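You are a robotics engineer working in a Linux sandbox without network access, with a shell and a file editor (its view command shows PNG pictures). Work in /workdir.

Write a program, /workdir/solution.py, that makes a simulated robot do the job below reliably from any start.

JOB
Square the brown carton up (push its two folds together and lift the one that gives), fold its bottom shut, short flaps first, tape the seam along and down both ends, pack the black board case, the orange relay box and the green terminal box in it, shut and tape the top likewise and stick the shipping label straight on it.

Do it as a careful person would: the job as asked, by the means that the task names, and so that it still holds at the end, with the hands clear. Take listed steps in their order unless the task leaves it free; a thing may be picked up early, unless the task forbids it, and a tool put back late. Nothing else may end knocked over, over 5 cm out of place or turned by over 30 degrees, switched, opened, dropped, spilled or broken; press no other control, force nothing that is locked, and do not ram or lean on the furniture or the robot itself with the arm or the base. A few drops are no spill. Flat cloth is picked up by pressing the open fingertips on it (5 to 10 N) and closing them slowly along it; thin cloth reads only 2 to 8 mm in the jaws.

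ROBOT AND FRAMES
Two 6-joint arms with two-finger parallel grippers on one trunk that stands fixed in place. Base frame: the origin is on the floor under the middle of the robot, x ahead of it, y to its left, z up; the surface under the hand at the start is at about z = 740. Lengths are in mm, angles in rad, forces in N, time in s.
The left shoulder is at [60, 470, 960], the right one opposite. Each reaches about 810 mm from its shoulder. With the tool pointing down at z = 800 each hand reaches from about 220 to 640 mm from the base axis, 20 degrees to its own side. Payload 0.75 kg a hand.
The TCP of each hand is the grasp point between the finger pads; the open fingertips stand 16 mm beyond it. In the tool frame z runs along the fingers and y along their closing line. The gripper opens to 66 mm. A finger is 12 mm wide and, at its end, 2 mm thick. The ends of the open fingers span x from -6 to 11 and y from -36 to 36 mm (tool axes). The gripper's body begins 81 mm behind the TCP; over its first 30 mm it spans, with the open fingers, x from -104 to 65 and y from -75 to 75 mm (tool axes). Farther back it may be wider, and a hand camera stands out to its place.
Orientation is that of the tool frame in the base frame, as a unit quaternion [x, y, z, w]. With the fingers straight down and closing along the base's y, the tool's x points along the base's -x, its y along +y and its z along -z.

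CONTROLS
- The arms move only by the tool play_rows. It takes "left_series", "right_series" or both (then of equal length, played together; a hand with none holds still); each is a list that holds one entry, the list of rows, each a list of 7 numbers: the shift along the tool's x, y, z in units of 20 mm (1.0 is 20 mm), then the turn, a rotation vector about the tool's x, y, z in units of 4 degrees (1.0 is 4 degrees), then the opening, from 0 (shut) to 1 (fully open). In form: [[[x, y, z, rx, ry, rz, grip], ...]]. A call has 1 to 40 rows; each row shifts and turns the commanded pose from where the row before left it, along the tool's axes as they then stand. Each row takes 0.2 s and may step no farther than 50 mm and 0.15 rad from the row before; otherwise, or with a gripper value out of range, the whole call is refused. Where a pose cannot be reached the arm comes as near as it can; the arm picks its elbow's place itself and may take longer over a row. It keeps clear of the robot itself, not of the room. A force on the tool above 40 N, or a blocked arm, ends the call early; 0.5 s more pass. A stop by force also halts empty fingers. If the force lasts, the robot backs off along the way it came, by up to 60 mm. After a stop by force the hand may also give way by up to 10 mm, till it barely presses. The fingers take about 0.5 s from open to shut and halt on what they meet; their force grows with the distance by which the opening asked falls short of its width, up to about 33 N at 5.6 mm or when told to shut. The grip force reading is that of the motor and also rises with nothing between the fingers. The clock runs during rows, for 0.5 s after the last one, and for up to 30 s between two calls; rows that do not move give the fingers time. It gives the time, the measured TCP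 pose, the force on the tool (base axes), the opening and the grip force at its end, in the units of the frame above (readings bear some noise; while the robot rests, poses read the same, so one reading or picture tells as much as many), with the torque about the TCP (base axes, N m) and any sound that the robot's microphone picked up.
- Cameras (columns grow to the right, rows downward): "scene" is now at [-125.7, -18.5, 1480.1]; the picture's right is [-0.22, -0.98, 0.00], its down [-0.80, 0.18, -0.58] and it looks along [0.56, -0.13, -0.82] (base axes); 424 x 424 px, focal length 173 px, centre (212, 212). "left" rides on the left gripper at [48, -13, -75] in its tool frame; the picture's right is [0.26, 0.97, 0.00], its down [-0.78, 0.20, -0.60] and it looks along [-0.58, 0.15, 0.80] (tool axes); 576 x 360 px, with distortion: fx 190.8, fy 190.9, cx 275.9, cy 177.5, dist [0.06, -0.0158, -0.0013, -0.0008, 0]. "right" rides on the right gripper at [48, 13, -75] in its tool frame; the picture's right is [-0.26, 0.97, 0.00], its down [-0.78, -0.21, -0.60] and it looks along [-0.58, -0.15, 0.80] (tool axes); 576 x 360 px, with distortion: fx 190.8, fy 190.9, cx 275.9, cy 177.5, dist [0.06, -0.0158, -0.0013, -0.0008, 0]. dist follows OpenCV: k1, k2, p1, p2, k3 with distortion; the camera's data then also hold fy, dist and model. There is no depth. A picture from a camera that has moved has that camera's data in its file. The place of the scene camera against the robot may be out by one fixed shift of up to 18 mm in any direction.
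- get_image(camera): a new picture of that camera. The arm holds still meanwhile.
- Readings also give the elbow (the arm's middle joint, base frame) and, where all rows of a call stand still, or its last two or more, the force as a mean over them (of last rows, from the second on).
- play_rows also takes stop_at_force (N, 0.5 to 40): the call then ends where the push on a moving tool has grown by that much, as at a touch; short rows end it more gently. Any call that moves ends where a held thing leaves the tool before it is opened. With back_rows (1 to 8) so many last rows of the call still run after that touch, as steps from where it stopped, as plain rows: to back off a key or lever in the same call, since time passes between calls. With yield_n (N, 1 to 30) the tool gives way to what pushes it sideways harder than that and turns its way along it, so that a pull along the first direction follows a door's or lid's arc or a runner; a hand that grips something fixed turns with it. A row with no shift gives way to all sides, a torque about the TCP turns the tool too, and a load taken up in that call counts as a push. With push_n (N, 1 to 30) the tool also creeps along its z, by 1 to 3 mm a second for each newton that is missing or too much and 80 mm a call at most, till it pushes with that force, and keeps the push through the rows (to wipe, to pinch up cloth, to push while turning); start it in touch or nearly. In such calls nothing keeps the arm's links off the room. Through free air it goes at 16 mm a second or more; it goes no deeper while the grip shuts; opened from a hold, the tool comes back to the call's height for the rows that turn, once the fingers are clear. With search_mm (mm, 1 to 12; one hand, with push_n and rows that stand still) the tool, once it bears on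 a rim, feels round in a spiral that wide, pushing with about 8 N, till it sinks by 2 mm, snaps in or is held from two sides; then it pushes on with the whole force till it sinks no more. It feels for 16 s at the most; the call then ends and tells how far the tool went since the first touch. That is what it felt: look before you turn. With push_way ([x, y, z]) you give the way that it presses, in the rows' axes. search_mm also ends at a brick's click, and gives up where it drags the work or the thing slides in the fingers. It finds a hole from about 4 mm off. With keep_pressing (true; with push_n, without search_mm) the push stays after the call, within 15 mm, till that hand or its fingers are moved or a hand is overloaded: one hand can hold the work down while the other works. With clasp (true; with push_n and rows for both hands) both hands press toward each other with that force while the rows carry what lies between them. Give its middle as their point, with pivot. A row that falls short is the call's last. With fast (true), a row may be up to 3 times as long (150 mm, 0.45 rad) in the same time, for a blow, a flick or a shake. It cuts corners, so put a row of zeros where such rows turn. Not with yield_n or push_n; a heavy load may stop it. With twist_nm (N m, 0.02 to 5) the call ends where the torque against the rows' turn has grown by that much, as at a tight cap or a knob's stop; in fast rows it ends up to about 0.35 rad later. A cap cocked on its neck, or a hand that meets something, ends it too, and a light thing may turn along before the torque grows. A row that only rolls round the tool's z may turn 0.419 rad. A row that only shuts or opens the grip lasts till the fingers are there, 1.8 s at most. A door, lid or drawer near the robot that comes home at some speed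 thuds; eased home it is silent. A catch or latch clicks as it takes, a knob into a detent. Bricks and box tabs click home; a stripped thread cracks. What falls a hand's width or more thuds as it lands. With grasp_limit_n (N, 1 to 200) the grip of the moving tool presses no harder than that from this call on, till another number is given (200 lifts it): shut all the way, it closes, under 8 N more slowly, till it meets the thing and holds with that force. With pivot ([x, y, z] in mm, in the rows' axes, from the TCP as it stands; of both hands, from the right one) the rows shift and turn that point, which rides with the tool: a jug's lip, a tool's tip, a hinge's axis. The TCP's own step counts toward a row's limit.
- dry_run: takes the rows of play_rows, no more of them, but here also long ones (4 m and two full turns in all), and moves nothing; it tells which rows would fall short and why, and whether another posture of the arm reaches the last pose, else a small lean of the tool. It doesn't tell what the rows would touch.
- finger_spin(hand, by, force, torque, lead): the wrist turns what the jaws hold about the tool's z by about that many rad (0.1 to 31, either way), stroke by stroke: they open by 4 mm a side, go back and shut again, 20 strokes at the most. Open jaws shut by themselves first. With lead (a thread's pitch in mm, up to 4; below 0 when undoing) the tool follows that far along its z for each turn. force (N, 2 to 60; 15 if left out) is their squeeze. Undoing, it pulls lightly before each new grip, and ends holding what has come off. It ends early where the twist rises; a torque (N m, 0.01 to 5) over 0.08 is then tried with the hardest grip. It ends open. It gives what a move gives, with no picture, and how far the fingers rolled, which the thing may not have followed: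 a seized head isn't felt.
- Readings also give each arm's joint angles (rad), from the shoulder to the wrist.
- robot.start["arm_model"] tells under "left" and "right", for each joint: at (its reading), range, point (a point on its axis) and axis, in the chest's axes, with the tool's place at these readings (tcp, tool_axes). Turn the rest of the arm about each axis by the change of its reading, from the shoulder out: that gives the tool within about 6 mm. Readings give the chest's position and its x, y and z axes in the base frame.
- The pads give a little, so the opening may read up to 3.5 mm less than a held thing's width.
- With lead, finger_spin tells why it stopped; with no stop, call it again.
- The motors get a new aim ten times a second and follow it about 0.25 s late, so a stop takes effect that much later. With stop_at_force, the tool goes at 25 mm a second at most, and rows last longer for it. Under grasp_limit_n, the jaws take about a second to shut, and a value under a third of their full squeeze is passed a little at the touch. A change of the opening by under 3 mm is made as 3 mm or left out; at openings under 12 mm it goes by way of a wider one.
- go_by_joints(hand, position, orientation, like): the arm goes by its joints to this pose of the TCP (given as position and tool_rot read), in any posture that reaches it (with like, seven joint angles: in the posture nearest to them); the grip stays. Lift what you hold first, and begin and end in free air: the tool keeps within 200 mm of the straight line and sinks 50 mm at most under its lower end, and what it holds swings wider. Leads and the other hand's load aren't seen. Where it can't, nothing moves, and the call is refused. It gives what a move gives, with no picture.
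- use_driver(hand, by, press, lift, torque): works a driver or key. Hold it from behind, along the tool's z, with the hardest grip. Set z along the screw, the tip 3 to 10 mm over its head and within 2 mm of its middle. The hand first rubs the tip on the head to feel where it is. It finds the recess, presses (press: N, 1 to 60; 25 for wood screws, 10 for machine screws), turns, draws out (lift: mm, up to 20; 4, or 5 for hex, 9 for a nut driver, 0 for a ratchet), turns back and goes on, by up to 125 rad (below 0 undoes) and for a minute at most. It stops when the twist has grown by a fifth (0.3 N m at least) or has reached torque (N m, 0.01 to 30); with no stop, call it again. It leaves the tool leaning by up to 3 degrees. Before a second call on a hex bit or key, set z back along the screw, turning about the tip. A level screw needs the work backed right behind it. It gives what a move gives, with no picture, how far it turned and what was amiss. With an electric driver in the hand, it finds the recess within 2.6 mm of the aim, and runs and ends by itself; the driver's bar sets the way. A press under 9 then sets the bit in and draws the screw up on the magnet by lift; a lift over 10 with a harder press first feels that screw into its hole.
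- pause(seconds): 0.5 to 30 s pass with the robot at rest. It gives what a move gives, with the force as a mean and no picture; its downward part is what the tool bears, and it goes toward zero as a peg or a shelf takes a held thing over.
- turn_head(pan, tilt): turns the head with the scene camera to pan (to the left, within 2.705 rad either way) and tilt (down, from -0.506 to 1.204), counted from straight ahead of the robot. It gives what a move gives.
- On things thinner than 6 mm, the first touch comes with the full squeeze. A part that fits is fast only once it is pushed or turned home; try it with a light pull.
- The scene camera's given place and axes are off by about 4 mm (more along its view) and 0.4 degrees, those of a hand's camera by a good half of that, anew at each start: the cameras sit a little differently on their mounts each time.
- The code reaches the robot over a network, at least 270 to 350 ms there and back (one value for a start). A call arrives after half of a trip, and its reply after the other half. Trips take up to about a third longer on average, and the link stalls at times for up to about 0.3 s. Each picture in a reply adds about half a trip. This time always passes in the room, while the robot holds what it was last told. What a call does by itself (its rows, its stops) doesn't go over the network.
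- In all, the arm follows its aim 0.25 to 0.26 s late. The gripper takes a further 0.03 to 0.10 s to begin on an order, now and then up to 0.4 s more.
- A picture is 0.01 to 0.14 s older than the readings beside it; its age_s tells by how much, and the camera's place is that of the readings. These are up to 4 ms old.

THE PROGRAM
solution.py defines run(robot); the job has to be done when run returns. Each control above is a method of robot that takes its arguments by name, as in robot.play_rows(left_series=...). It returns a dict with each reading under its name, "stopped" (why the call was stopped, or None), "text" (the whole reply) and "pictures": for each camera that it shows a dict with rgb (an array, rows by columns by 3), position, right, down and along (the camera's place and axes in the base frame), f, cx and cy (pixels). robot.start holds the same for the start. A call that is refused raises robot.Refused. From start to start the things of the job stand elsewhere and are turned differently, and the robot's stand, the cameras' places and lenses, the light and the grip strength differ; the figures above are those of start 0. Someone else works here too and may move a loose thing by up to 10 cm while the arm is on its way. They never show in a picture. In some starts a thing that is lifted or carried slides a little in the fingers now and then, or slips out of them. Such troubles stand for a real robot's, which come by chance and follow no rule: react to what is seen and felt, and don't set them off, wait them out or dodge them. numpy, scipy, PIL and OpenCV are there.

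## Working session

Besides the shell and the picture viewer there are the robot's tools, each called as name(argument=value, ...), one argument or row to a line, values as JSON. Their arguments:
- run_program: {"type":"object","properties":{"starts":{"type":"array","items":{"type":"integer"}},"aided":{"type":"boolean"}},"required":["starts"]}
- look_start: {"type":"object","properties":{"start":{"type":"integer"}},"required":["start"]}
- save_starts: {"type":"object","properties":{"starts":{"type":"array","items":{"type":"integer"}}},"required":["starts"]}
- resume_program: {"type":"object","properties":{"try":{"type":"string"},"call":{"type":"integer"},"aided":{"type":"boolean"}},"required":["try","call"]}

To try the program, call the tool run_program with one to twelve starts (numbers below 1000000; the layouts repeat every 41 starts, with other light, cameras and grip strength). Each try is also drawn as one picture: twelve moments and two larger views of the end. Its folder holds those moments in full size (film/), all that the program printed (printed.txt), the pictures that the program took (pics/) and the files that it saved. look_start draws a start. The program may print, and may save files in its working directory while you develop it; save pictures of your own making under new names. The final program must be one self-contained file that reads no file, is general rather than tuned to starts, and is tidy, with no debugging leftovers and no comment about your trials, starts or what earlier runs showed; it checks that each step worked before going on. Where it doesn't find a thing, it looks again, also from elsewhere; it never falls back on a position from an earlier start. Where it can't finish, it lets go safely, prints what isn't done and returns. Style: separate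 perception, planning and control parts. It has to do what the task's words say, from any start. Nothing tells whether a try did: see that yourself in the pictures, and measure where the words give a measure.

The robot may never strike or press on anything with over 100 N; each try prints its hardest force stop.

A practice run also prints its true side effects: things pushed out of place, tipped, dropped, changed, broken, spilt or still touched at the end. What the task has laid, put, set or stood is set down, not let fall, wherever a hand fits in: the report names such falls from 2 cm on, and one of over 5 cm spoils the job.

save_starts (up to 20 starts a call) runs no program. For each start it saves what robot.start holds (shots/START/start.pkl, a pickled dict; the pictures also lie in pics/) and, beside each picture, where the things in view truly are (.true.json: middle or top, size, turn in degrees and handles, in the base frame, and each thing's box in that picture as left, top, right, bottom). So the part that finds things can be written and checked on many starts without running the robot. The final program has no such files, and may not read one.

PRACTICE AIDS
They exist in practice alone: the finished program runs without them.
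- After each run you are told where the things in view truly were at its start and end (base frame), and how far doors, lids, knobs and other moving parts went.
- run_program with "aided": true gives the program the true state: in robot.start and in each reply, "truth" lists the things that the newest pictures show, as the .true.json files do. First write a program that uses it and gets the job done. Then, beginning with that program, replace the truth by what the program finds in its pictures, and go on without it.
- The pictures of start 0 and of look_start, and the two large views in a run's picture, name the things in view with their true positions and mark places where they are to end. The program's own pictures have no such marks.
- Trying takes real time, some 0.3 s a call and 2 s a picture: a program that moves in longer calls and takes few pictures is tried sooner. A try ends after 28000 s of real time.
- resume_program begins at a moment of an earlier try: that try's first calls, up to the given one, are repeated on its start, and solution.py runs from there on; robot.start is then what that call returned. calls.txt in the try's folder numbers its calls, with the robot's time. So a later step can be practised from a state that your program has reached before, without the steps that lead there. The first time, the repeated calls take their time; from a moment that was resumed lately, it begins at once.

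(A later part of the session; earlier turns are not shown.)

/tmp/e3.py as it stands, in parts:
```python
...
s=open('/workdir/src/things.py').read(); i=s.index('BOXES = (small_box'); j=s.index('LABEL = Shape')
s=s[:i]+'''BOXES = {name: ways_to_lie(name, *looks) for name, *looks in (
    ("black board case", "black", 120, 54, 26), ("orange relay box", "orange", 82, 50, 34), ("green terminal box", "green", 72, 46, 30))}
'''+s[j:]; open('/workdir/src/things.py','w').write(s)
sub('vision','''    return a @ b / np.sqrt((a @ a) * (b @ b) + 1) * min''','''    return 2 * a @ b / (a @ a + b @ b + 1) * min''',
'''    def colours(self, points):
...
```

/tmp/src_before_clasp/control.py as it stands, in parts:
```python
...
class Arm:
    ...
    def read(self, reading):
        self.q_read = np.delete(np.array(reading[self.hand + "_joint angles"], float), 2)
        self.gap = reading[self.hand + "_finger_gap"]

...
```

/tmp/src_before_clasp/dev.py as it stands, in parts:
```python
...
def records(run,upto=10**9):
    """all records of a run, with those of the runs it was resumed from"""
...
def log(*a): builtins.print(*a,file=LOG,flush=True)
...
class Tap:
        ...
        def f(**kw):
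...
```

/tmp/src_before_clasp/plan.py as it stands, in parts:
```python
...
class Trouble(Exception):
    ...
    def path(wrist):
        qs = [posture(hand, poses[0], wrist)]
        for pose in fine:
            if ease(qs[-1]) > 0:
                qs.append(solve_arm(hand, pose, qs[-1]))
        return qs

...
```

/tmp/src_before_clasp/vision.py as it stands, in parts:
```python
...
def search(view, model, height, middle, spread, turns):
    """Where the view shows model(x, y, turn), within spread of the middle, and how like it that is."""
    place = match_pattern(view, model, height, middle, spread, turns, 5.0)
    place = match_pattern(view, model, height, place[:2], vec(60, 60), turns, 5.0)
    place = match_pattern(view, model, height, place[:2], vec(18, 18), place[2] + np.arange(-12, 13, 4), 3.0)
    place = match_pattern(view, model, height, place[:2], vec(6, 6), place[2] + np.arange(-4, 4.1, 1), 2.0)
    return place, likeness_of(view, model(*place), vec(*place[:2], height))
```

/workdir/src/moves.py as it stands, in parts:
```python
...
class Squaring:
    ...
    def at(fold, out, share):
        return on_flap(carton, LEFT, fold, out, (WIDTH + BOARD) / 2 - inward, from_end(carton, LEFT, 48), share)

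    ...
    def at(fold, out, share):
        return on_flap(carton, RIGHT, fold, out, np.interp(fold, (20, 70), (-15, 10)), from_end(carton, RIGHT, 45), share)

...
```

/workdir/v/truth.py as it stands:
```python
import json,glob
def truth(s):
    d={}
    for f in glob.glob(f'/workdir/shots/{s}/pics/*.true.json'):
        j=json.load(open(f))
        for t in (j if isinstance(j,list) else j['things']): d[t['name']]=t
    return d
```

View /workdir/v/a.png

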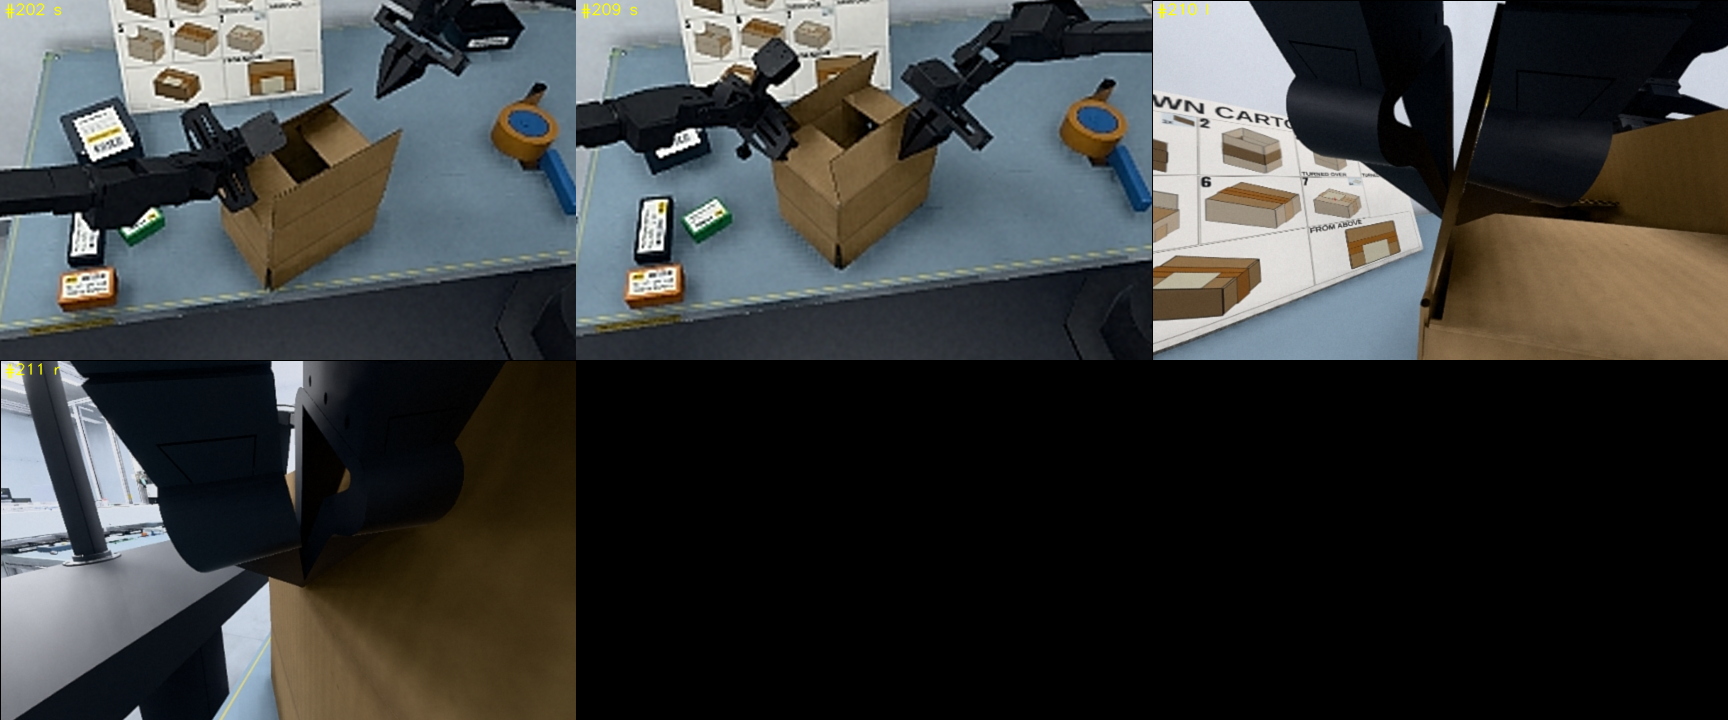

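```bash
cd /workdir && cat v/lib.py | head -60; cat src/dev.py | head -120
```

```text
import sys; sys.path.insert(0,'/workdir/v')
from truth import truth
import pickle,glob,time,types
for _f in open('/workdir/src/ORDER').read().split()+['dev']: exec(compile(open('/workdir/src/%s.py'%_f).read(),_f,'exec'))
def save(im,n='/workdir/v/a.png'): cv2.imwrite(n,im[:,:,::-1])
def start(s): return pickle.load(open(f'/workdir/shots/{s}/start.pkl','rb'))
def overlay(v,painted,k=1.5,reach=4,spacing=6.):
    k=k*(3 if v.camera=='scene' else 1); im=cv2.resize(v.rgb.clip(0,255).astype(np.uint8),None,fx=k,fy=k,interpolation=cv2.INTER_CUBIC); px=lambda u:tuple(int(round(x)) for x in (u+.5)*k-.5)
    pts=[]
    for paint in painted:
        o=Outline(painted,paint,v.pose.p,v.hidden,spacing)
        if not len(o.points): continue
        pts.append(o.points)
        for u in v.project(o.points[(o.points-v.pose.p)@v.pose.R[:,2]>10]): cv2.circle(im,px(u),1,(255,0,0),-1)
        if len(PAINTS[paint])>1:
            uv,_,f,_=find_edges(v,v.pose,o,reach)
            for u in uv[f]: cv2.circle(im,px(u),1,(0,255,0),-1)
    if v.camera=='scene':
        k0=k/3; W,H=int(576*k0),int(360*k0); c=px(v.project(np.vstack(pts).mean(0))) if pts else (W,H); x=int(np.clip(c[0]-W//2,0,im.shape[1]-W)); y=int(np.clip(c[1]-H//2,0,im.shape[0]-H)); im=im[y:y+H,x:x+W]
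    return np.ascontiguousarray(im)
def tile(ims,cols,name='/workdir/v/a.png'):
    H=min(i.shape[0] for i in ims); W=min(i.shape[1] for i in ims); ims=[i[:H,:W] for i in ims]
    while len(ims)%cols: ims.append(0*ims[0])
    save(np.vstack([np.hstack(ims[i:i+cols]) for i in range(0,len(ims),cols)]),name)
def looks(run,names=None,calls=None):
    """for each recorded look: (n, name, job as it was before, args, kwargs, truth); the job's robot replays the pictures"""
    pics={}
    for r in records(run):
        if r[0]=='start': start0=r[2]
        if r[0]=='call' and r[2]=='get_image': pics[r[1]]=r[2:]; pics.pop(r[1]-45,None)
        if r[0]=='eye' and (names is None or r[2] in names) and (calls is None or r[1] in calls):
            _,n,name,n0,args,before,after,view=r; a,k=loads(args); tap=Tap(None,start0,pics,n0-view); job=Job(tap); restore(job,before)
            if view: a[0]=job.rig.look(a[0])
            job.after=loads(after)[2]
            yield n,name,job,a,k,{t['name']:t for t in (pics[n][2].get('truth') or [])} if n in pics else {}
__all__=[k for k in list(globals()) if not k.startswith('__')]
# ---------------------------------------------------------------- dev only
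import pickle, glob, os, io, time, traceback, builtins
np.set_printoptions(precision=1,suppress=True,linewidth=200)
SHAPES={s.name:s for s in (FEEDER,GUN,LABEL)}|{n+'+'*i:s for n,ss in BOXES.items() for i,s in enumerate(ss)}
TRUE_NAME={GUN:'blue tape gun'}
class _P(pickle.Pickler):
    def persistent_id(s,o):
        if isinstance(o,Shape): return ('shape',[k for k,s in SHAPES.items() if s is o][0])
        if isinstance(o,type) and o.__name__ in ('Pose','Carton','Arm','BenchMap','Layout','World'): return ('class',o.__name__)
class _U(pickle.Unpickler):
    def persistent_load(s,k): return SHAPES[k[1]] if k[0]=='shape' else globals()[k[1]]
def dumps(o): f=io.BytesIO(); _P(f,4).dump(o); return f.getvalue()
def loads(b): return _U(io.BytesIO(b)).load()
def snapshot(job,full=True):
    rest={k:v for k,v in job.__dict__.items() if k not in ('rig','eyes','hands','world','left','right') and not callable(v) and (full or k!='layout')}
    return dumps(({h:a.__dict__ for h,a in job.rig.arms.items()},(job.rig.mounts,job.rig.gains),job.world,rest))
def restore(job,b):
    arms,m,world,rest=loads(b)
    if isinstance(m,dict): job.rig.mounts=m
    else: job.rig.mounts,job.rig.gains=m
    for h in HANDS: job.rig.arms[h].__dict__.update(arms[h])
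    job.world.__dict__.update(world.__dict__); job.__dict__.update(rest)
    if job.layout: job.layout.world=job.world
def run_dir(run):
    ds=glob.glob('/workdir/runs/*'); num=lambda d:int(os.path.basename(d).split('_')[0])
    if '_' in run and not run.startswith('_'): a,b=run.split('_'); return [d for d in ds if num(d)==int(a) and d.endswith('_start'+b.replace('start',''))][0]
    if run.startswith('_'): ds=[d for d in ds if d.endswith('_start'+run[1:])]
    elif run!='last': ds=[d for d in ds if num(d)==int(run)]
    return max(ds,key=num)
def records(run,upto=10**9):
    """all records of a run, with those of the runs it was resumed from"""
    f=open(run_dir(run)+'/calls.pkl','rb')
    try:
        while 1:
            r=pickle.load(f)
            if r[0]=='parent': yield from records(r[2],min(upto,r[1]))
            elif r[1]>upto: return
            else: yield r
    except (EOFError,pickle.UnpicklingError): pass
LOG=None
SNAP=lambda n,job:False
def log(*a): builtins.print(*a,file=LOG,flush=True)
I_=lambda v:'('+' '.join('%.0f'%x for x in v)+')'
class Tap:
    def __init__(s,robot,start,old={},n=0):
        s.robot,s.start,s.old,s.n=robot,start,old,n; s.Refused=robot.Refused if robot else RuntimeError
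        s.out=open('calls.pkl','wb') if robot else open(os.devnull,'wb'); s.warned=False; s.reply=None
    def put(s,*r): pickle.dump(r,s.out); s.out.flush()
    def snap(s,cams=('scene','left','right')):
        if s.robot is None or s.n+1 in s.old: return
        for c in cams: r=s.robot.get_image(camera=c); s.n+=1; s.put('call',s.n,'get_image',dict(camera=c,auto=True),r)
        log('!#%d auto pictures'%s.n)
    def __getattr__(s,name):
        def f(**kw):
            s.reply=None
            while s.n+1 in s.old and s.old[s.n+1][1].get('auto'): s.n+=1; s.put('call',s.n,*s.old[s.n])
            s.live=s.n+1 not in s.old
            if s.n+1 in s.old:
                n0,k0,r=s.old.pop(s.n+1) if s.robot else s.old[s.n+1]
                if n0!=name or k0.get('camera')!=kw.get('camera'): raise SystemExit('replay: call %d is %s, was %s'%(s.n+1,name,n0))
                for k in kw:
                    if not s.warned and k.endswith('series') and (k not in k0 or np.shape(kw[k])!=np.shape(k0[k]) or np.abs(np.array(kw[k])-k0[k]).max()>.02): log('! replay differs from call',s.n+1); s.warned=True
                kw=k0
            elif s.robot is None: raise SystemExit('end of record')
            else: r=getattr(s.robot,name)(**kw)
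            s.n+=1; s.put('call',s.n,name,kw,r); s.reply=r
            return r
        return f
def true_carton(T,seen):
    A=[];B=[]
    for n,v in (('front bottom flap',-X),('front top flap',X),('back bottom flap',X),('back top flap',-X),('left wall',-Y),('back wall',-Y)):
        n='brown carton '+n
        if n in seen: A.append(v); B.append(T[n]['axis'])
    if 'brown carton' not in seen or len(A)<2 or np.linalg.matrix_rank(A)<2: return None
    R=Rotation.align_vectors(B,A)[0].as_matrix(); th=T['brown carton left wall']['now']; F=Pose(vec(*T['brown carton']['centre'])+1.6*R[:,2],R)
    return F,Pose(F@vec(75*np.cos(np.radians(th)),0,75*np.sin(np.radians(th))),R),th
def instrument(job,tap):
    rig,eyes,W=job.rig,job.eyes,job.world; T={}; said={}; S=dict(seen=set(),t=0)
    def state():
        o=''
        for n in sorted(S['seen']):
            t=T[n]
            if 'now' in t and n not in('brown carton back wall','brown carton right wall') and abs(t['now']-said.get(n,0))>(1.5 if 'wall' in n else 3): said[n]=t['now']; o+=' '+''.join(w[0] for w in n.split()[2:-1]).upper()+('w=%.0f' if 'wall' in n else '=%.0f')%t['now']
            if 'now' not in t and 'centre' in t and 'yaw' in t:
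                v=np.r_[t['centre'],t['yaw'],t.get('tilt',0)]
                if np.abs(v-said.get(n,0)).max()>2.5 and not (n=='blue tape gun' and 'right' in W.loads): o+=' |%s %s y%d t%s'%(n.split()[-1 if n[:2] in('br','sh','la') or 'gun' in n else 0],I_(t['centre']),t['yaw'],t.get('tilt')); said[n]=v
        return o
    call0=rig.call
    def call(name,**kw):
        targets={h:a.target for h,a in rig.arms.items()}
        try: return call0(name,**kw)
        finally:
            r=tap.reply
            if r:
                for t in r.get('truth') or []: T[t['name']]=t
                S['seen']={t['name'] for t in r.get('truth') or []}; S['t']=r.get('time_s',S['t'])
                extra=[l for l in r['text'].split('\n') if not l.startswith(('time_s','left_','right_','chest','head','left joints','right joints','stops so far','stopped in'))] if name!='get_image' else []
                o='#%d'%tap.n+(' '+kw['camera'] if name=='get_image' else ' J' if name!='play_rows' else '')
                for h,a in rig.arms.items():
                    if h+'_series' in kw or kw.get('hand')==h:
                        m=a.pose; o+=' %s%s e%s%.0f'%(h[0].upper(),I_(m.p),I_(m.p-targets[h].p),m.gap(targets[h])[1])+(' F%s'%I_(r[h+'_wrist_force']) if a.push.any() or r['stopped'] else '')+(' g%.1f'%a.gap if a.gap>a.opening+.8 else '')
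                log(('!' if extra or r['stopped'] else '')+o+state(),*[e[:160] for e in extra],(r['stopped'] or '')[:70])
                if name=='play_rows' and (r['stopped'] or len(next(iter(kw.values()))[0])<40 and any(h+'_series' in kw and a.pose.gap(targets[h])[0]>20 for h,a in rig.arms.items())) or SNAP(tap.n,job): tap.snap()
    rig.call=call
    def told(name,args,r):
        if name in('carton','flat_carton','calibrate'):
            c=W.carton; o='' if c is None else '%s %s a%.0f %s'%({LYING:'ly',BOTTOM_UP:'bu',UPRIGHT:'up'}[c.stance],I_(c.place),c.angle,I_(c.upper)); t=true_carton(T,S['seen'])
            if t and c: F,B,th=t; o+=' err%s a%.0f'%(I_(np.r_[(c.pose.p-B.p),wrap(c.place[2]-place_of(B)[2])]),th)
            if name=='calibrate': o+=' '+' '.join(I_(10*np.degrees(a.zero)) for a in rig.arms.values())+I_(rig.mounts['scene'].p)
            return o
        if name in('thing','closely'):
            shs=[a for a in args if isinstance(a,Shape)]; sh=([s for s in shs if s in W.places]+shs)[0]; p=W.places.get(sh); n=TRUE_NAME.get(sh,sh.name); o=sh.name.split()[0]+(str(BOXES[sh.name].index(sh) or '') if isinstance(sh,Box) else '')
            if p: o+=I_(place_of(p))
            if p and n in S['seen']: d=place_of(p)-vec(*T[n]['centre'][:2],T[n]['yaw']+90*(sh is FEEDER)); d[2]=wrap(d[2],sh.period); o+=' err'+I_(d)
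            return o
        if name=='gun_grip': d=r.inv()@GUN_GRIP; return I_(d.p)+I_(np.degrees(rotvec(d.R)))
        if name=='bench': return 'near %.0f left %.0f leaflet %s'%(W.map.near,W.map.left,I_(W.map.leaflet[0].p))
        return ' '.join(a for a in args if isinstance(a,str))
    scores=[]
    def scored(name):
```

```bash
cd /workdir && cat > v/flaps.py <<'E'
"""flaps.py RUN...: true flap angles before/after the first push on the front flap"""
import sys; sys.path.insert(0,'/workdir/v')
from lib import *
import os,re
for run in sys.argv[1:]:
  for d in sorted(glob.glob('/workdir/runs/%03d_*'%int(run))):
    name=os.path.basename(d); L=open(d+'/log.txt').read().split('\n'); step=None; marks=[]
    for i,l in enumerate(L):
        if l.startswith('@'): step=l.split()[0]
        if (m:=re.match(r'\*(\d+) carton (bu|up) .*\(-?\d+ (?:7|8|9)\d (?:2|3|4)\d 9\d\)',l)) and step in('@4','@11'):
            nxt=[k for k in L[i:i+12] if re.match(r'!?#\d+ L.*F\(.*R.*F\(',k)]
            if nxt: marks.append((int(m[1]),int(re.search(r'\d+',nxt[0])[0]),m[2],re.findall(r'F\([^)]*\)',nxt[0])[1]))
    if not marks: continue
    T={}; at={}; want={n for m in marks for n in m[:2]}
    for r in records(name):
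        if r[0]=='call':
            for t in r[4].get('truth') or []: T[t['name']]=t
            if r[1] in want: at[r[1]]={k[13:]:t['now'] for k,t in T.items() if 'now' in t}
            if r[1]>max(want): break
    for a,b,st,F in marks:
        w='bottom' if st=='bu' else 'top'; f=lambda n:' '.join('%s=%5.1f'%(s[0],at[n].get(s+' %s flap'%w,-1)) for s in('left','right','back','front'))+' Lw=%.1f'%at[n]['left wall']
        print('%-12s'%name,st,a,f(a),'->',f(b),F)
E
python3 v/flaps.py 68 76 2>&1 | sort -k2,2 -s
```

```text
068_start0   bu 172 l= 87.3 r= 91.8 b= 34.0 f= -1.3 Lw=87.4 -> l= 88.5 r= 88.3 b= 36.1 f= 42.5 Lw=87.6 F(-11 -4 2)
068_start1   bu 189 l= 84.2 r= 92.9 b= 34.0 f= -0.9 Lw=87.4 -> l= 86.3 r= 85.8 b= 35.7 f= 41.5 Lw=89.7 F(-10 -4 2)
068_start2   bu 173 l= 85.6 r= 93.6 b= 34.0 f= -1.1 Lw=87.4 -> l= 87.3 r= 86.8 b= 36.0 f= 43.7 Lw=88.9 F(-9 -4 2)
068_start3   bu 160 l= 85.5 r= 90.7 b= 32.9 f= -1.1 Lw=87.4 -> l= 87.0 r= 86.8 b= 36.0 f= 39.0 Lw=88.9 F(-10 -2 2)
068_start9   bu 236 l= 85.6 r= 96.7 b= 33.9 f= -1.2 Lw=87.4 -> l= 87.3 r= 86.9 b= 36.2 f= 42.1 Lw=88.9 F(-10 -4 3)
076_start0   bu 165 l= 86.9 r= 93.1 b= 33.7 f= -0.7 Lw=87.4 -> l= 88.0 r= 87.8 b= 36.1 f= 40.7 Lw=88.1 F(-11 -4 3)
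076_start4   bu 191 l= 85.0 r= 97.3 b= 34.2 f= -1.1 Lw=87.4 -> l= 86.8 r= 86.4 b= 36.9 f= 41.3 Lw=89.2 F(-9 -4 2)
076_start5   bu 210 l= 83.3 r= 96.9 b= 34.0 f= -1.2 Lw=87.4 -> l= 84.2 r= 86.6 b= 36.4 f= 21.6 Lw=89.1 F(-13 -9 6)
076_start6   bu 186 l= 84.3 r= 92.6 b= 34.9 f= -0.9 Lw=87.4 -> l= 86.4 r= 85.9 b= 36.6 f= 42.0 Lw=89.7 F(-11 -4 4)
076_start7   bu 147 l= 85.2 r= 88.3 b= 32.7 f= -0.7 Lw=87.4 -> l= 86.9 r= 86.3 b= 35.5 f= 42.1 Lw=89.2 F(-10 -4 2)
076_start8   bu 230 l= 83.8 r= 92.7 b= 34.4 f= -1.3 Lw=87.4 -> l= 86.3 r= 85.8 b= 36.5 f= 41.4 Lw=89.7 F(-10 -5 3)
068_start1   up 550 l= 85.3 r= 85.5 b=-32.2 f= 34.3 Lw=90.2 -> l= 86.4 r= 85.9 b= 42.6 f= 36.0 Lw=90.2 F(-11 -6 5)
068_start2   up 536 l= 85.4 r= 84.2 b=-31.6 f= 32.4 Lw=89.5 -> l= 85.7 r= 86.4 b= 42.2 f= 36.5 Lw=89.6 F(-12 -4 5)
068_start3   up 582 l= 88.8 r= 83.6 b=-33.4 f= 34.6 Lw=88.8 -> l= 88.6 r= 86.5 b= 41.8 f= 36.0 Lw=89.6 F(-10 -3 3)
068_start9   up 724 l= 86.9 r= 83.6 b=-32.6 f= 33.3 Lw=88.9 -> l= 86.8 r= 86.5 b= 42.1 f= 35.7 Lw=89.6 F(-10 -3 4)
076_start0   up 696 l= 85.0 r= 84.5 b=-30.0 f= 32.3 Lw=89.7 -> l= 85.8 r= 86.3 b= 42.0 f= 38.1 Lw=89.8 F(-11 -4 8)
076_start4   up 545 l= 86.4 r= 83.9 b=-31.0 f= 33.9 Lw=89.1 -> l= 86.7 r= 86.7 b= 43.7 f= 36.3 Lw=89.6 F(-8 -4 4)
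076_start6   up 581 l= 84.3 r= 85.2 b=-32.3 f= 32.3 Lw=90.1 -> l= 86.3 r= 86.3 b= 42.9 f= 37.2 Lw=89.9 F(-11 -3 5)
076_start7   up 479 l= 84.8 r= 84.5 b=-31.1 f= 31.7 Lw=89.8 -> l= 85.8 r= 86.1 b= 41.2 f= 37.0 Lw=89.8 F(-11 -5 7)
076_start8   up 710 l= 85.8 r= 85.2 b=-33.8 f= 35.1 Lw=89.9 -> l= 86.5 r= 86.6 b= 46.2 f= 37.0 Lw=89.9 F(-10 -4 4)
068_start12  bu 190 l= 86.0 r= 93.0 b= 34.0 f= -0.3 Lw=87.4 -> l= 87.6 r= 87.2 b= 36.6 f= 42.3 Lw=88.6 F(-10 -5 3)
068_start13  bu 180 l= 89.5 r= 93.8 b= 33.2 f= -0.9 Lw=87.4 -> l= 89.4 r= 88.4 b= 35.7 f= 42.9 Lw=87.4 F(-10 -4 3)
068_start14  bu 220 l= 83.4 r= 95.6 b= 34.9 f= -1.0 Lw=87.4 -> l= 85.6 r= 85.6 b= 37.0 f= 37.8 Lw=89.9 F(-10 -5 3)
068_start17  bu 195 l= 85.9 r= 92.3 b= 33.0 f= -1.5 Lw=87.4 -> l= 87.5 r= 87.1 b= 36.0 f= 41.4 Lw=88.6 F(-10 -4 3)
076_start10  bu 174 l= 84.4 r= 93.7 b= 34.3 f= -0.9 Lw=87.4 -> l= 86.5 r= 85.9 b= 36.4 f= 42.7 Lw=89.6 F(-10 -5 3)
076_start11  bu 202 l= 83.1 r= 97.7 b= 34.6 f= -1.1 Lw=87.4 -> l= 84.2 r= 86.9 b= 37.1 f= 19.4 Lw=88.9 F(-13 -8 5)
076_start11  bu 257 l= 80.5 r=100.6 b= 31.3 f=  0.1 Lw=87.3 -> l= 81.0 r= 87.6 b= 29.7 f=  6.3 Lw=88.0 F(-14 -9 2)
076_start11  bu 313 l= 81.4 r= 98.9 b= 31.4 f=  0.3 Lw=87.4 -> l= 81.8 r= 87.6 b= 31.9 f=  7.7 Lw=88.1 F(-14 -8 4)
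076_start16  bu 312 l= 83.8 r= 93.6 b= 33.7 f= -1.1 Lw=87.4 -> l= 86.0 r= 85.7 b= 36.7 f= 39.7 Lw=89.8 F(-10 -6 5)
076_start18  bu 184 l= 85.6 r= 88.3 b= 33.0 f= -0.8 Lw=87.5 -> l= 87.2 r= 86.9 b= 36.0 f= 41.1 Lw=88.8 F(-11 -5 3)
076_start25  bu 216 l= 92.6 r= 93.6 b= 33.4 f= -0.5 Lw=87.4 -> l= 92.6 r= 88.4 b= 34.8 f= 41.0 Lw=87.4 F(-11 -4 2)
068_start12  up 547 l= 86.5 r= 83.1 b=-32.5 f= 32.5 Lw=88.7 -> l= 86.9 r= 86.6 b= 41.0 f= 38.4 Lw=89.4 F(-11 -4 4)
068_start13  up 557 l= 86.8 r= 83.3 b=-33.8 f= 33.6 Lw=88.7 -> l= 86.7 r= 86.6 b= 42.6 f= 36.2 Lw=89.6 F(-11 -4 4)
068_start14  up 562 l= 85.9 r= 85.9 b=-34.7 f= 35.2 Lw=90.3 -> l= 86.5 r= 86.0 b= 40.9 f= 36.5 Lw=90.3 F(-11 -3 3)
068_start17  up 528 l= 86.9 r= 83.2 b=-32.6 f= 33.3 Lw=88.7 -> l= 86.8 r= 86.4 b= 41.1 f= 35.7 Lw=89.6 F(-10 -2 4)
076_start10  up 524 l= 85.9 r= 84.9 b=-31.4 f= 34.6 Lw=89.7 -> l= 86.1 r= 86.6 b= 44.2 f= 36.4 Lw=89.7 F(-10 -3 5)
076_start16  up 688 l= 86.3 r= 84.9 b=-33.8 f= 34.8 Lw=89.7 -> l= 86.5 r= 86.4 b= 42.6 f= 36.3 Lw=89.7 F(-10 -3 3)
076_start18  up 686 l= 88.1 r= 81.9 b=-33.6 f= 33.0 Lw=87.8 -> l= 87.0 r= 84.3 b= 27.8 f= 31.9 Lw=89.7 F(-11 -6 8)
076_start25  up 585 l= 85.3 r= 84.1 b=-35.2 f= 31.9 Lw=89.5 -> l= 85.7 r= 86.4 b= 41.5 f= 36.5 Lw=89.6 F(-12 -4 4)
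```

```bash
cd /workdir && ./lg 76_25 722 782 2>/dev/null | grep -v "auto pic" | grep -v "^#[0-9]* scene$" | cut -c1-190 | head -64; ./lg 76_25 s 2>/dev/null | grep -i "layout\|bench"
```

```text
08:38:11
== 076_start25
*722 share scene print 0.0
*723 thing label(626 -16 17) s0.89 f0.91
#724 L(323 498 1267) e(-1 2 -0)0
#725 L(484 514 1216) e(0 1 -0)0
#726 J L(475 512 1368) e(-9 -0 152)45
#727 L(503 -18 826) e(1 1 -2)0
#728 L(502 -21 832) e(0 -2 4)1
#729 L(502 -17 826) e(0 2 -2)0
#730 L(502 -21 828) e(-0 -2 -0)1
*731 thing label(626 -16 17) err(-1 -3 0) s0.87 f0.89
#732 L(503 -20 830) e(0 -1 3)0
#733 L(523 -31 825) e(-3 -4 3)1
#734 L(522 -31 824) e(-3 -4 2)2
#735 L(522 -30 822) e(-4 -3 -1)2
#736 L(523 -31 824) e(-2 -4 2)2
#737 L(545 -36 827) e(0 -2 8)1 |carton (503 -168 790) y-70 t90
#738 L(545 -36 827) e(1 -3 8)1 |label (603 -20 821) y-73 t1
#739 L(522 -31 831) e(16 14 1)3 |label (580 -14 823) y-72 t8
#743 L(487 -46 924) e(9 9 -4)4 |label (540 -30 901) y-73 t29
#744 left
*744 share left print 1.0
*745 carton up (430 -199 -70) a91 (90 90 90 90) err(-2 -3 -0 -0) a90 f0.99
#746 R(323 -498 1271) e(-1 -2 4)0
#747 R(497 -295 908) e(1 -0 -0)0
! at move:1866 < perform:2043 < stick_label:2554
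! Trouble: the left arm cannot reach [ 451. -146. 918.]
#748 R(508 -326 958) e(-1 1 0)0 |label (540 -30 904) y-73 t29
#749 L(441 -20 937) e(10 7 -3)4 |label (494 -4 915) y-73 t27
#750 R(325 -498 1267) e(1 -2 -1)0
#751 L(474 509 1372) e(1 -2 1)0 |label (530 520 1370) y5 t90
#752 J L(484 513 1217) e(11 1 -154)46 |label (521 521 1173) y6 t90
#753 L(324 498 1267) e(0 2 -1)0 |label (333 503 1208) y6 t90
@14 stick the label on (#753, 1829 s, cpu 79)
*754 carton up (430 -199 -70) a90 (90 90 90 90) f0.99
*755 share scene print 0.0
*756 thing label(626 -16 17) NO s0.55 s0.08 s0.55 s0.45 s0.50 3s
*757 thing label(626 -16 17) NO s0.55 s0.08 s0.55 s0.45 s0.50 2s
#758 L(322 498 1269) e(-2 1 1)0 |label (332 478 1210) y6 t82
#759 L(425 18 1050) e(42 56 36)24 |label (449 41 999) y132 t88
#760 L(383 -38 1016) e(0 0 2)0 |label (411 -18 972) y121 t91
#761 left |label (417 -14 973) y120 t98
*761 thing label(626 -16 17) err(-1 -3 0) NO s0.34 s0.17 s0.34 s0.11 s-0.03 3s
#762 L(383 -38 1017) e(0 -1 3)0 |label (405 -19 972) y116 t86
#763 L(426 149 981) e(-2 -1 1)0 |label (396 162 916) y-100 t88
#764 left
*764 thing label(626 -16 17) err(-1 -3 0) NO s0.20 s0.26 s0.28 s0.28 s0.00 3s
#765 L(427 149 981) e(-1 -0 1)0
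#766 L(406 335 985) e(0 -1 2)0 |label (419 305 934) y22 t93
#767 left |label (417 309 934) y22 t90
*767 thing label(626 -16 17) NO s0.21 s0.53 s0.36 s0.36 s-0.02 3s
#768 L(325 497 1267) e(1 0 -0)0 |label (365 471 1218) y6 t91
#769 R(322 -498 1267) e(-2 -2 -0)0 |label (356 472 1215) y6 t90
#770 R(412 -80 968) e(1 -0 -0)0 |label (346 471 1211) y6 t90
#771 right
*771 thing label(626 -16 17) err(-1 -3 0) NO s0.24 s0.28 s0.51 s0.33 s0.00 3s
#772 R(412 -79 969) e(2 -0 1)0 |label (343 471 1211) y6 t90
#773 R(418 -365 975) e(0 1 0)0
#774 right
*774 thing label(626 -16 17) NO s0.01 s-0.00 s0.34 s0.44 s0.42 3s
#775 R(417 -366 975) e(-1 1 1)0 |label (338 470 1211) y6 t90
#776 R(420 -566 974) e(3 0 -0)0
#777 right
*50 bench near 295 left 180 leaflet (809 -465 802)
* layout (405 -190 -68) (425 -190 -65) (385 -255 -110)
```

```bash
cd /workdir && ./lg 76_8 296 336 2>/dev/null | grep -v "auto pic" | grep -v "^#[0-9]* scene$" | cut -c1-190; ./lg 76_0 262 288 2>/dev/null | grep -v "auto pic" | grep -v "^#[0-9]* scene$" | cut -c1-190
```

```text
08:38:11
== 076_start8
#296 right
#298 left
*298 gun_grip (5 -0 -1)(-3 -1 -2) f0.62
*299 carton bu (375 -181 -63) a89 (90 90 90 90) err(-4 -0 0 1) a89 f0.95
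#300 L(338 -134 930) e(-8 -7 -1)1 F(-3 1 24) R(460 -323 1128) e(1 -1 -2)1 F(4 -2 -11) g20.8
#301 R(460 -323 1129) e(0 -0 -1)1 F(3 -1 -11) g20.8
!#302 L(338 -134 929) e(-8 -7 -1)1 F(-1 -1 23) R(461 -324 1118) e(2 -1 0)3 F(4 2 7) g20.8 heard: snap, rip
!#303 L(338 -135 931) e(-7 -8 0)1 F(-2 0 26) R(458 -317 1106) e(-4 11 -4)3 F(2 1 4) g20.8 heard: rip
!#304 L(338 -135 930) e(-7 -8 -0)1 F(-2 1 26) R(443 -290 1105) e(-5 10 -2)3 F(7 -1 3) g20.8 heard: rip
!#305 L(338 -135 930) e(-7 -8 -1)1 F(-3 2 24) R(428 -264 1105) e(-4 8 -1)3 F(3 -2 6) g20.8 heard: rip
!#306 L(338 -135 930) e(-7 -8 -0)1 F(-2 2 25) R(417 -239 1107) e(-1 4 1)2 F(-2 -8 5) g20.8 heard: rip
#307 L(316 -89 984) e(0 -2 1)0
#308 scene |carton (306 -212 864) y-64 t90
*308 carton bu (373 -178 -64) a89 (90 90 90 90) err(-3 1 0 0) a89 f0.95
#309 L(316 -88 984) e(0 -1 2)0
#310 L(394 -77 957) e(0 -2 -1)0
#311 L(395 -76 962) e(1 -1 3)0
#312 L(393 -75 958) e(-0 0 -0)0
#313 L(394 -75 928) e(1 1 -1)0
#314 L(394 -77 928) e(0 -1 -1)1 F(-0 0 24)
#315 L(394 -77 927) e(0 -1 -2)1 F(-5 5 22) R(401 -210 1108) e(0 2 2)1 F(2 -8 5) g20.8
#316 L(393 -77 927) e(-0 -2 -1)1 F(-4 4 24) R(387 -182 1109) e(0 2 1)0 F(2 -8 6) g20.8
#317 L(391 -79 926) e(-2 -3 -3)1 F(-1 0 22) R(366 -146 1104) e(-7 10 -5)2 F(-1 -9 1) g20.8 |carton (238 -158 858) y-89 t88
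#318 L(391 -79 926) e(-2 -3 -2)1 F(4 -5 22) R(412 -234 1126) e(-0 2 1)0 F(7 9 -6) g20.8
#319 right
#321 left BT=-0
*321 gun_grip (-1 0 -3)(2 1 -0) f0.59
*322 carton bu (315 -158 -88) a89 (90 90 90 90) err(1 -1 3 1) a89 f0.20 s0.43 f0.88
#323 L(392 -78 926) e(-1 -3 -3)1 F(0 -1 22) R(329 -226 1121) e(-0 1 1)0 F(-1 -8 -5) g20.8
#324 R(329 -226 1120) e(-0 1 1)1 F(-1 2 0) g20.8
#325 R(330 -227 1118) e(0 0 -2)1 F(2 11 -6) g20.8
#326 R(330 -228 1119) e(0 -1 -0)0 F(2 1 -10) g20.8
!#327 L(392 -78 926) e(-1 -3 -3)1 F(0 -0 22) R(331 -230 1114) e(1 -2 7)4 F(1 -0 14) g20.8 heard: rip
!#328 L(391 -79 927) e(-2 -3 -2)1 F(-0 2 23) R(328 -230 1106) e(-2 2 1)1 F(3 4 5) g20.8 heard: rip
!#329 L(391 -79 927) e(-2 -3 -2)1 F(-1 2 22) R(331 -202 1109) e(2 -1 3)1 F(1 -12 9) g20.8 heard: rip
#330 L(378 -86 927) e(-15 -11 -2)1 F(-2 -1 22) R(331 -173 1108) e(3 -3 -0)3 F(2 -11 6) g20.8 |carton (217 -125 854) y-100 t86
#331 L(378 -86 926) e(-15 -11 -3)1 F(-2 -0 22) R(323 -133 1103) e(-4 4 -5)1 F(-0 -9 1) g20.8
! at move:1866 < perform:2043 < roll:2463 < lay_strips:2451 < tape:2435
! Trouble: the right arm cannot reach [ 319. 149. 1005.]
!#332 R(326 -137 1198) e(-1 0 0)1 F(-1 3 -10) g20.8 |carton (217 -125 858) y-100 t88 heard: snap
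#333 R(478 -631 916) e(-3 2 2)2 F(-6 6 -1) g20.4 |black (565 -1040 746) y-90 t90
#334 R(479 -632 875) e(-3 1 0)2 F(-5 5 1) g20.4
#335 R(396 -666 768) e(-6 0 -1)1 g20.4
#336 R(397 -665 770) e(-4 0 1)0
08:38:11
== 076_start0
*262 carton bu (423 -171 -65) a87 (90 90 90 90) err(46 -14 3 20) a88 NO f0.25 s0.40 f0.41
!#263 L(440 -77 928) e(-6 -8 -0)1 F(-2 1 23) R(296 112 1017) e(-4 2 11)3 F(1 14 -4) g21.6 heard: rip
#264 R(295 114 1010) e(-5 4 4)4 F(-1 1 6) g22.2
!#265 R(304 109 1003) e(4 -1 -2)3 F(-0 2 7) g22.8 heard: rip
#266 R(306 107 1005) e(5 -3 0)2 F(-0 2 -4) g23.0
!#267 L(446 -71 928) e(-1 -2 -1)1 F(-8 6 22) R(334 81 1000) e(28 -16 -3)4 F(1 11 -2) g23.2 heard: rip
#271 L(446 -71 926) e(-1 -1 -2)1 F(-7 4 23) R(337 78 986) e(29 -16 -6)6 F(0 4 6) g23.8
#275 L(446 -71 927) e(-1 -2 -1)1 F(-6 3 23) R(338 72 979) e(28 -17 -7)7 F(-1 5 6) g25.2
!#279 L(443 -74 927) e(-4 -4 -1)2 F(-8 8 0) R(331 47 1057) e(-63 140 -125)37 F(-3 -9 2) g26.8 heard: rip stopped in row 15 (right hand): the arm was blocked; the commanded pos
! at play:1845 < move:1868 < perform:2043 < roll:2463 < lay_strips:2451 < tape:2435
! Trouble: a move ended early: stopped in row 15 (right hand): the arm was blocked; the commanded pose is now the measured one
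#283 R(338 42 1142) e(7 -5 -5)7 F(1 3 -11) g21.6
!#284 R(530 -569 947) e(7 45 33)28 F(-8 6 -1) g21.6 heard: snap
#285 R(522 -612 897) e(-1 2 -17)8 F(-6 7 0) g21.6
#286 R(524 -613 861) e(1 1 -13)3 F(-4 4 5) g22.2
#287 R(440 -648 760) e(-3 -1 -9)7 g21.8
#288 R(441 -644 761) e(-2 2 -8)7
```

```bash
cd /workdir && for s in 76_4 76_7 76_10 76_0; do echo "== $s"; ./lg $s 2>/dev/null | awk '/^@/{st=$1} st=="@5"' | grep -v "auto pic" | awk '/^\*.*carton/{c++} c>=4' | grep "L.*R.*F(\|^\*.*carton" | head -13 | cut -c1-170; done
```

```text
== 76_4
*262 carton bu (378 -168 -65) a89 (90 90 90 90) err(6 2 0 -0) a89 f0.86
#263 L(356 -121 931) e(3 -6 0)1 F(2 -2 22) R(455 -313 1124) e(-1 -0 1)2 F(2 1 -11) g21.8
!#266 L(356 -121 930) e(3 -6 -0)1 F(0 -2 22) R(459 -313 1111) e(2 -0 0)3 F(1 1 7) g21.8 heard: snap, rip
!#267 L(356 -120 930) e(3 -5 -0)1 F(-5 10 20) R(456 -307 1101) e(-2 11 -3)2 F(2 -1 10) g21.8 heard: rip
!#268 L(356 -120 931) e(3 -5 0)1 F(-4 9 21) R(443 -284 1101) e(-2 5 -1)2 F(2 -4 9) g21.8 heard: rip
!#269 L(356 -121 931) e(3 -6 1)1 F(-4 8 20) R(431 -255 1103) e(-1 6 1)1 F(0 -6 8) g21.8 heard: rip
!#270 L(356 -121 930) e(3 -6 -0)1 F(-4 7 20) R(418 -229 1103) e(-1 2 0)1 F(0 -8 8) g21.8 heard: rip
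*272 carton bu (376 -166 -65) a89 (90 90 90 90) err(5 3 0 -0) a89 f0.94
!#280 L(399 -68 928) e(-2 -4 -1)1 F(-2 1 23) R(403 -199 1103) e(-1 1 0)1 F(2 -9 8) g21.8 heard: rip
!#281 L(399 -68 928) e(-2 -4 -0)1 F(-2 2 23) R(390 -171 1104) e(-0 0 2)1 F(0 -7 8) g21.8 heard: rip
!#282 L(399 -68 928) e(-1 -4 -0)1 F(-2 2 23) R(378 -142 1105) e(1 0 1)1 F(4 -9 9) g21.8 heard: rip
#283 L(399 -68 928) e(-1 -5 -0)1 F(-1 -0 23) R(284 49 1081) e(26 -67 77)27 F(0 -12 -4) g21.8
#284 L(399 -68 928) e(-1 -5 -0)1 F(-1 -0 24) R(253 114 1001) e(-5 -2 -4)2 F(0 -13 -2) g21.8
== 76_7
*215 carton bu (380 -166 -67) a88 (90 90 90 90) err(4 -2 0 -0) a88 f0.81
#216 L(360 -117 930) e(3 -5 -0)1 F(2 -4 22) R(451 -314 1125) e(0 1 -2)1 F(4 1 -11) g21.8
!#218 L(360 -117 930) e(3 -5 -1)1 F(1 -3 22) R(454 -319 1118) e(3 -4 2)3 F(2 -1 8) g21.8 heard: rip
!#219 L(359 -116 930) e(3 -5 -0)1 F(-5 10 20) R(450 -309 1107) e(-3 11 -3)3 F(0 -0 7) g21.8 heard: rip
!#220 L(360 -117 931) e(3 -5 1)1 F(-3 9 20) R(438 -283 1107) e(-3 8 -1)2 F(-0 -1 9) g21.8 heard: rip
!#221 L(358 -117 930) e(2 -6 -1)1 F(-3 8 21) R(426 -257 1107) e(-2 5 -0)2 F(-1 -6 6) g21.8 heard: rip
!#222 L(359 -118 931) e(2 -6 0)1 F(-4 6 19) R(415 -229 1108) e(-1 3 1)2 F(-1 -8 6) g21.8 heard: rip, rip
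*224 carton bu (379 -164 -67) a88 (90 90 90 90) err(3 -1 0 0) a88 f0.93
!#230 L(405 -66 929) e(-0 -3 0)1 F(-7 6 21) R(401 -199 1107) e(-2 3 -1)2 F(-0 -8 6) g21.8 heard: rip
!#231 L(405 -66 928) e(-1 -3 -0)1 F(-0 1 22) R(388 -170 1108) e(-2 2 1)2 F(0 -9 7) g21.8 heard: rip
!#232 L(405 -66 929) e(-1 -3 0)1 F(-2 1 21) R(377 -143 1109) e(-1 0 2)1 F(2 -10 9) g21.8 heard: rip
#233 L(407 -64 928) e(2 -2 -0)1 F(-3 4 23) R(294 44 1091) e(29 -80 85)30 F(-0 -12 -4) g21.8
#234 L(407 -64 928) e(2 -2 -0)1 F(-4 3 22) R(262 121 1005) e(-3 -3 -1)2 F(1 -15 -3) g21.8
== 76_10
*239 carton bu (378 -168 -66) a87 (90 90 90 90) err(2 6 0 1) a89 f0.91
#240 L(345 -121 929) e(-8 -8 -1)1 F(-1 2 24) R(455 -314 1126) e(1 -1 -2)2 F(2 1 -12) g21.8
!#242 L(346 -121 929) e(-7 -8 -1)1 F(-0 1 22) R(456 -315 1116) e(2 -2 -1)3 F(2 -1 8) g21.6 heard: snap, rip
!#243 L(345 -121 929) e(-8 -8 -1)1 F(-5 10 20) R(453 -306 1104) e(-3 12 -5)3 F(0 1 6) g21.6 heard: rip
!#244 L(345 -121 929) e(-7 -9 -2)1 F(-5 9 21) R(444 -286 1105) e(-0 4 -0)1 F(2 -5 9) g21.6 heard: rip
!#245 L(345 -121 929) e(-7 -8 -1)1 F(-7 14 20) R(430 -256 1104) e(-1 5 -1)1 F(-2 -8 4) g21.6 heard: rip
#246 L(345 -121 929) e(-7 -8 -2)1 F(-6 12 22) R(417 -227 1104) e(-1 5 -0)1 F(-1 -8 4) g21.6
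*248 carton bu (376 -164 -67) a88 (90 90 90 90) err(4 6 0 1) a89 f0.91
!#256 L(400 -68 928) e(-4 -5 -1)1 F(-5 6 22) R(404 -197 1107) e(1 2 3)1 F(-0 -8 6) g21.6 heard: rip
!#257 L(400 -68 928) e(-4 -5 -1)1 F(-4 5 22) R(391 -167 1106) e(-0 3 -0)1 F(1 -7 4) g21.6 heard: rip
!#258 L(400 -68 928) e(-3 -5 -0)1 F(-4 4 22) R(379 -138 1105) e(-0 3 -1)1 F(1 -11 4) g21.6 heard: rip
#259 L(402 -67 928) e(-1 -4 -1)1 F(-4 4 24) R(301 49 1100) e(35 -77 95)32 F(-1 -12 -4) g21.6 |carton (298 -199 864) y-68 t90 FT=0
#260 L(402 -67 928) e(-1 -4 -1)1 F(-4 4 24) R(269 126 1013) e(3 -1 8)3 F(-1 -7 -3) g21.6
== 76_0
*235 carton bu (423 -171 -65) a87 (90 90 90 90) err(-1 1 0 1) a88 f0.95
#236 L(399 -123 930) e(1 -5 -1)1 F(-1 2 25) R(500 -315 1122) e(-1 1 -5)1 F(3 0 -11) g21.8
!#240 L(399 -123 930) e(1 -5 -1)1 F(0 1 24) R(503 -320 1115) e(3 -4 -0)3 F(0 0 8) g21.6 heard: snap, rip
!#241 L(397 -124 930) e(-0 -6 -0)1 F(-6 10 20) R(500 -311 1104) e(-3 11 -4)2 F(1 -1 7) g21.6 heard: rip
!#242 L(398 -124 930) e(-0 -6 -0)1 F(-6 10 21) R(486 -285 1103) e(-4 7 -1)2 F(7 -1 3) g21.6 heard: rip
!#243 L(397 -124 930) e(-0 -6 -0)1 F(-6 9 22) R(473 -261 1104) e(-3 3 0)2 F(4 -3 5) g21.6 heard: rip
!#244 L(398 -124 930) e(-0 -6 -1)1 F(-4 7 23) R(463 -234 1104) e(-0 1 0)1 F(-2 -8 6) g21.6 heard: rip
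*246 carton bu (423 -171 -65) a87 (90 90 90 90) err(-0 2 0 0) a88 f0.96
!#254 L(441 -76 928) e(-5 -7 -1)1 F(-0 0 22) R(450 -208 1107) e(2 -2 3)1 F(0 -10 8) g21.6 heard: rip
#255 L(440 -77 928) e(-7 -8 -0)2 F(-4 4 23) R(440 -183 1111) e(5 -5 5)3 F(-0 -11 8) g21.6 |carton (348 -198 865) y-66 t89
!#256 L(440 -77 928) e(-7 -8 -1)1 F(-3 2 23) R(418 -143 1106) e(-4 6 -4)1 F(2 -4 4) g21.6 |carton (300 -159 859) y-86 t88 LT=5 heard: rip
#257 L(440 -76 927) e(-7 -7 -1)1 F(-2 1 22) R(335 37 1101) e(34 -77 96)29 F(-2 -10 -0) g21.6 LT=1
#258 L(440 -76 927) e(-7 -7 -1)1 F(-1 1 22) R(301 114 1018) e(-0 0 13)4 F(-1 -12 4) g21.6
```

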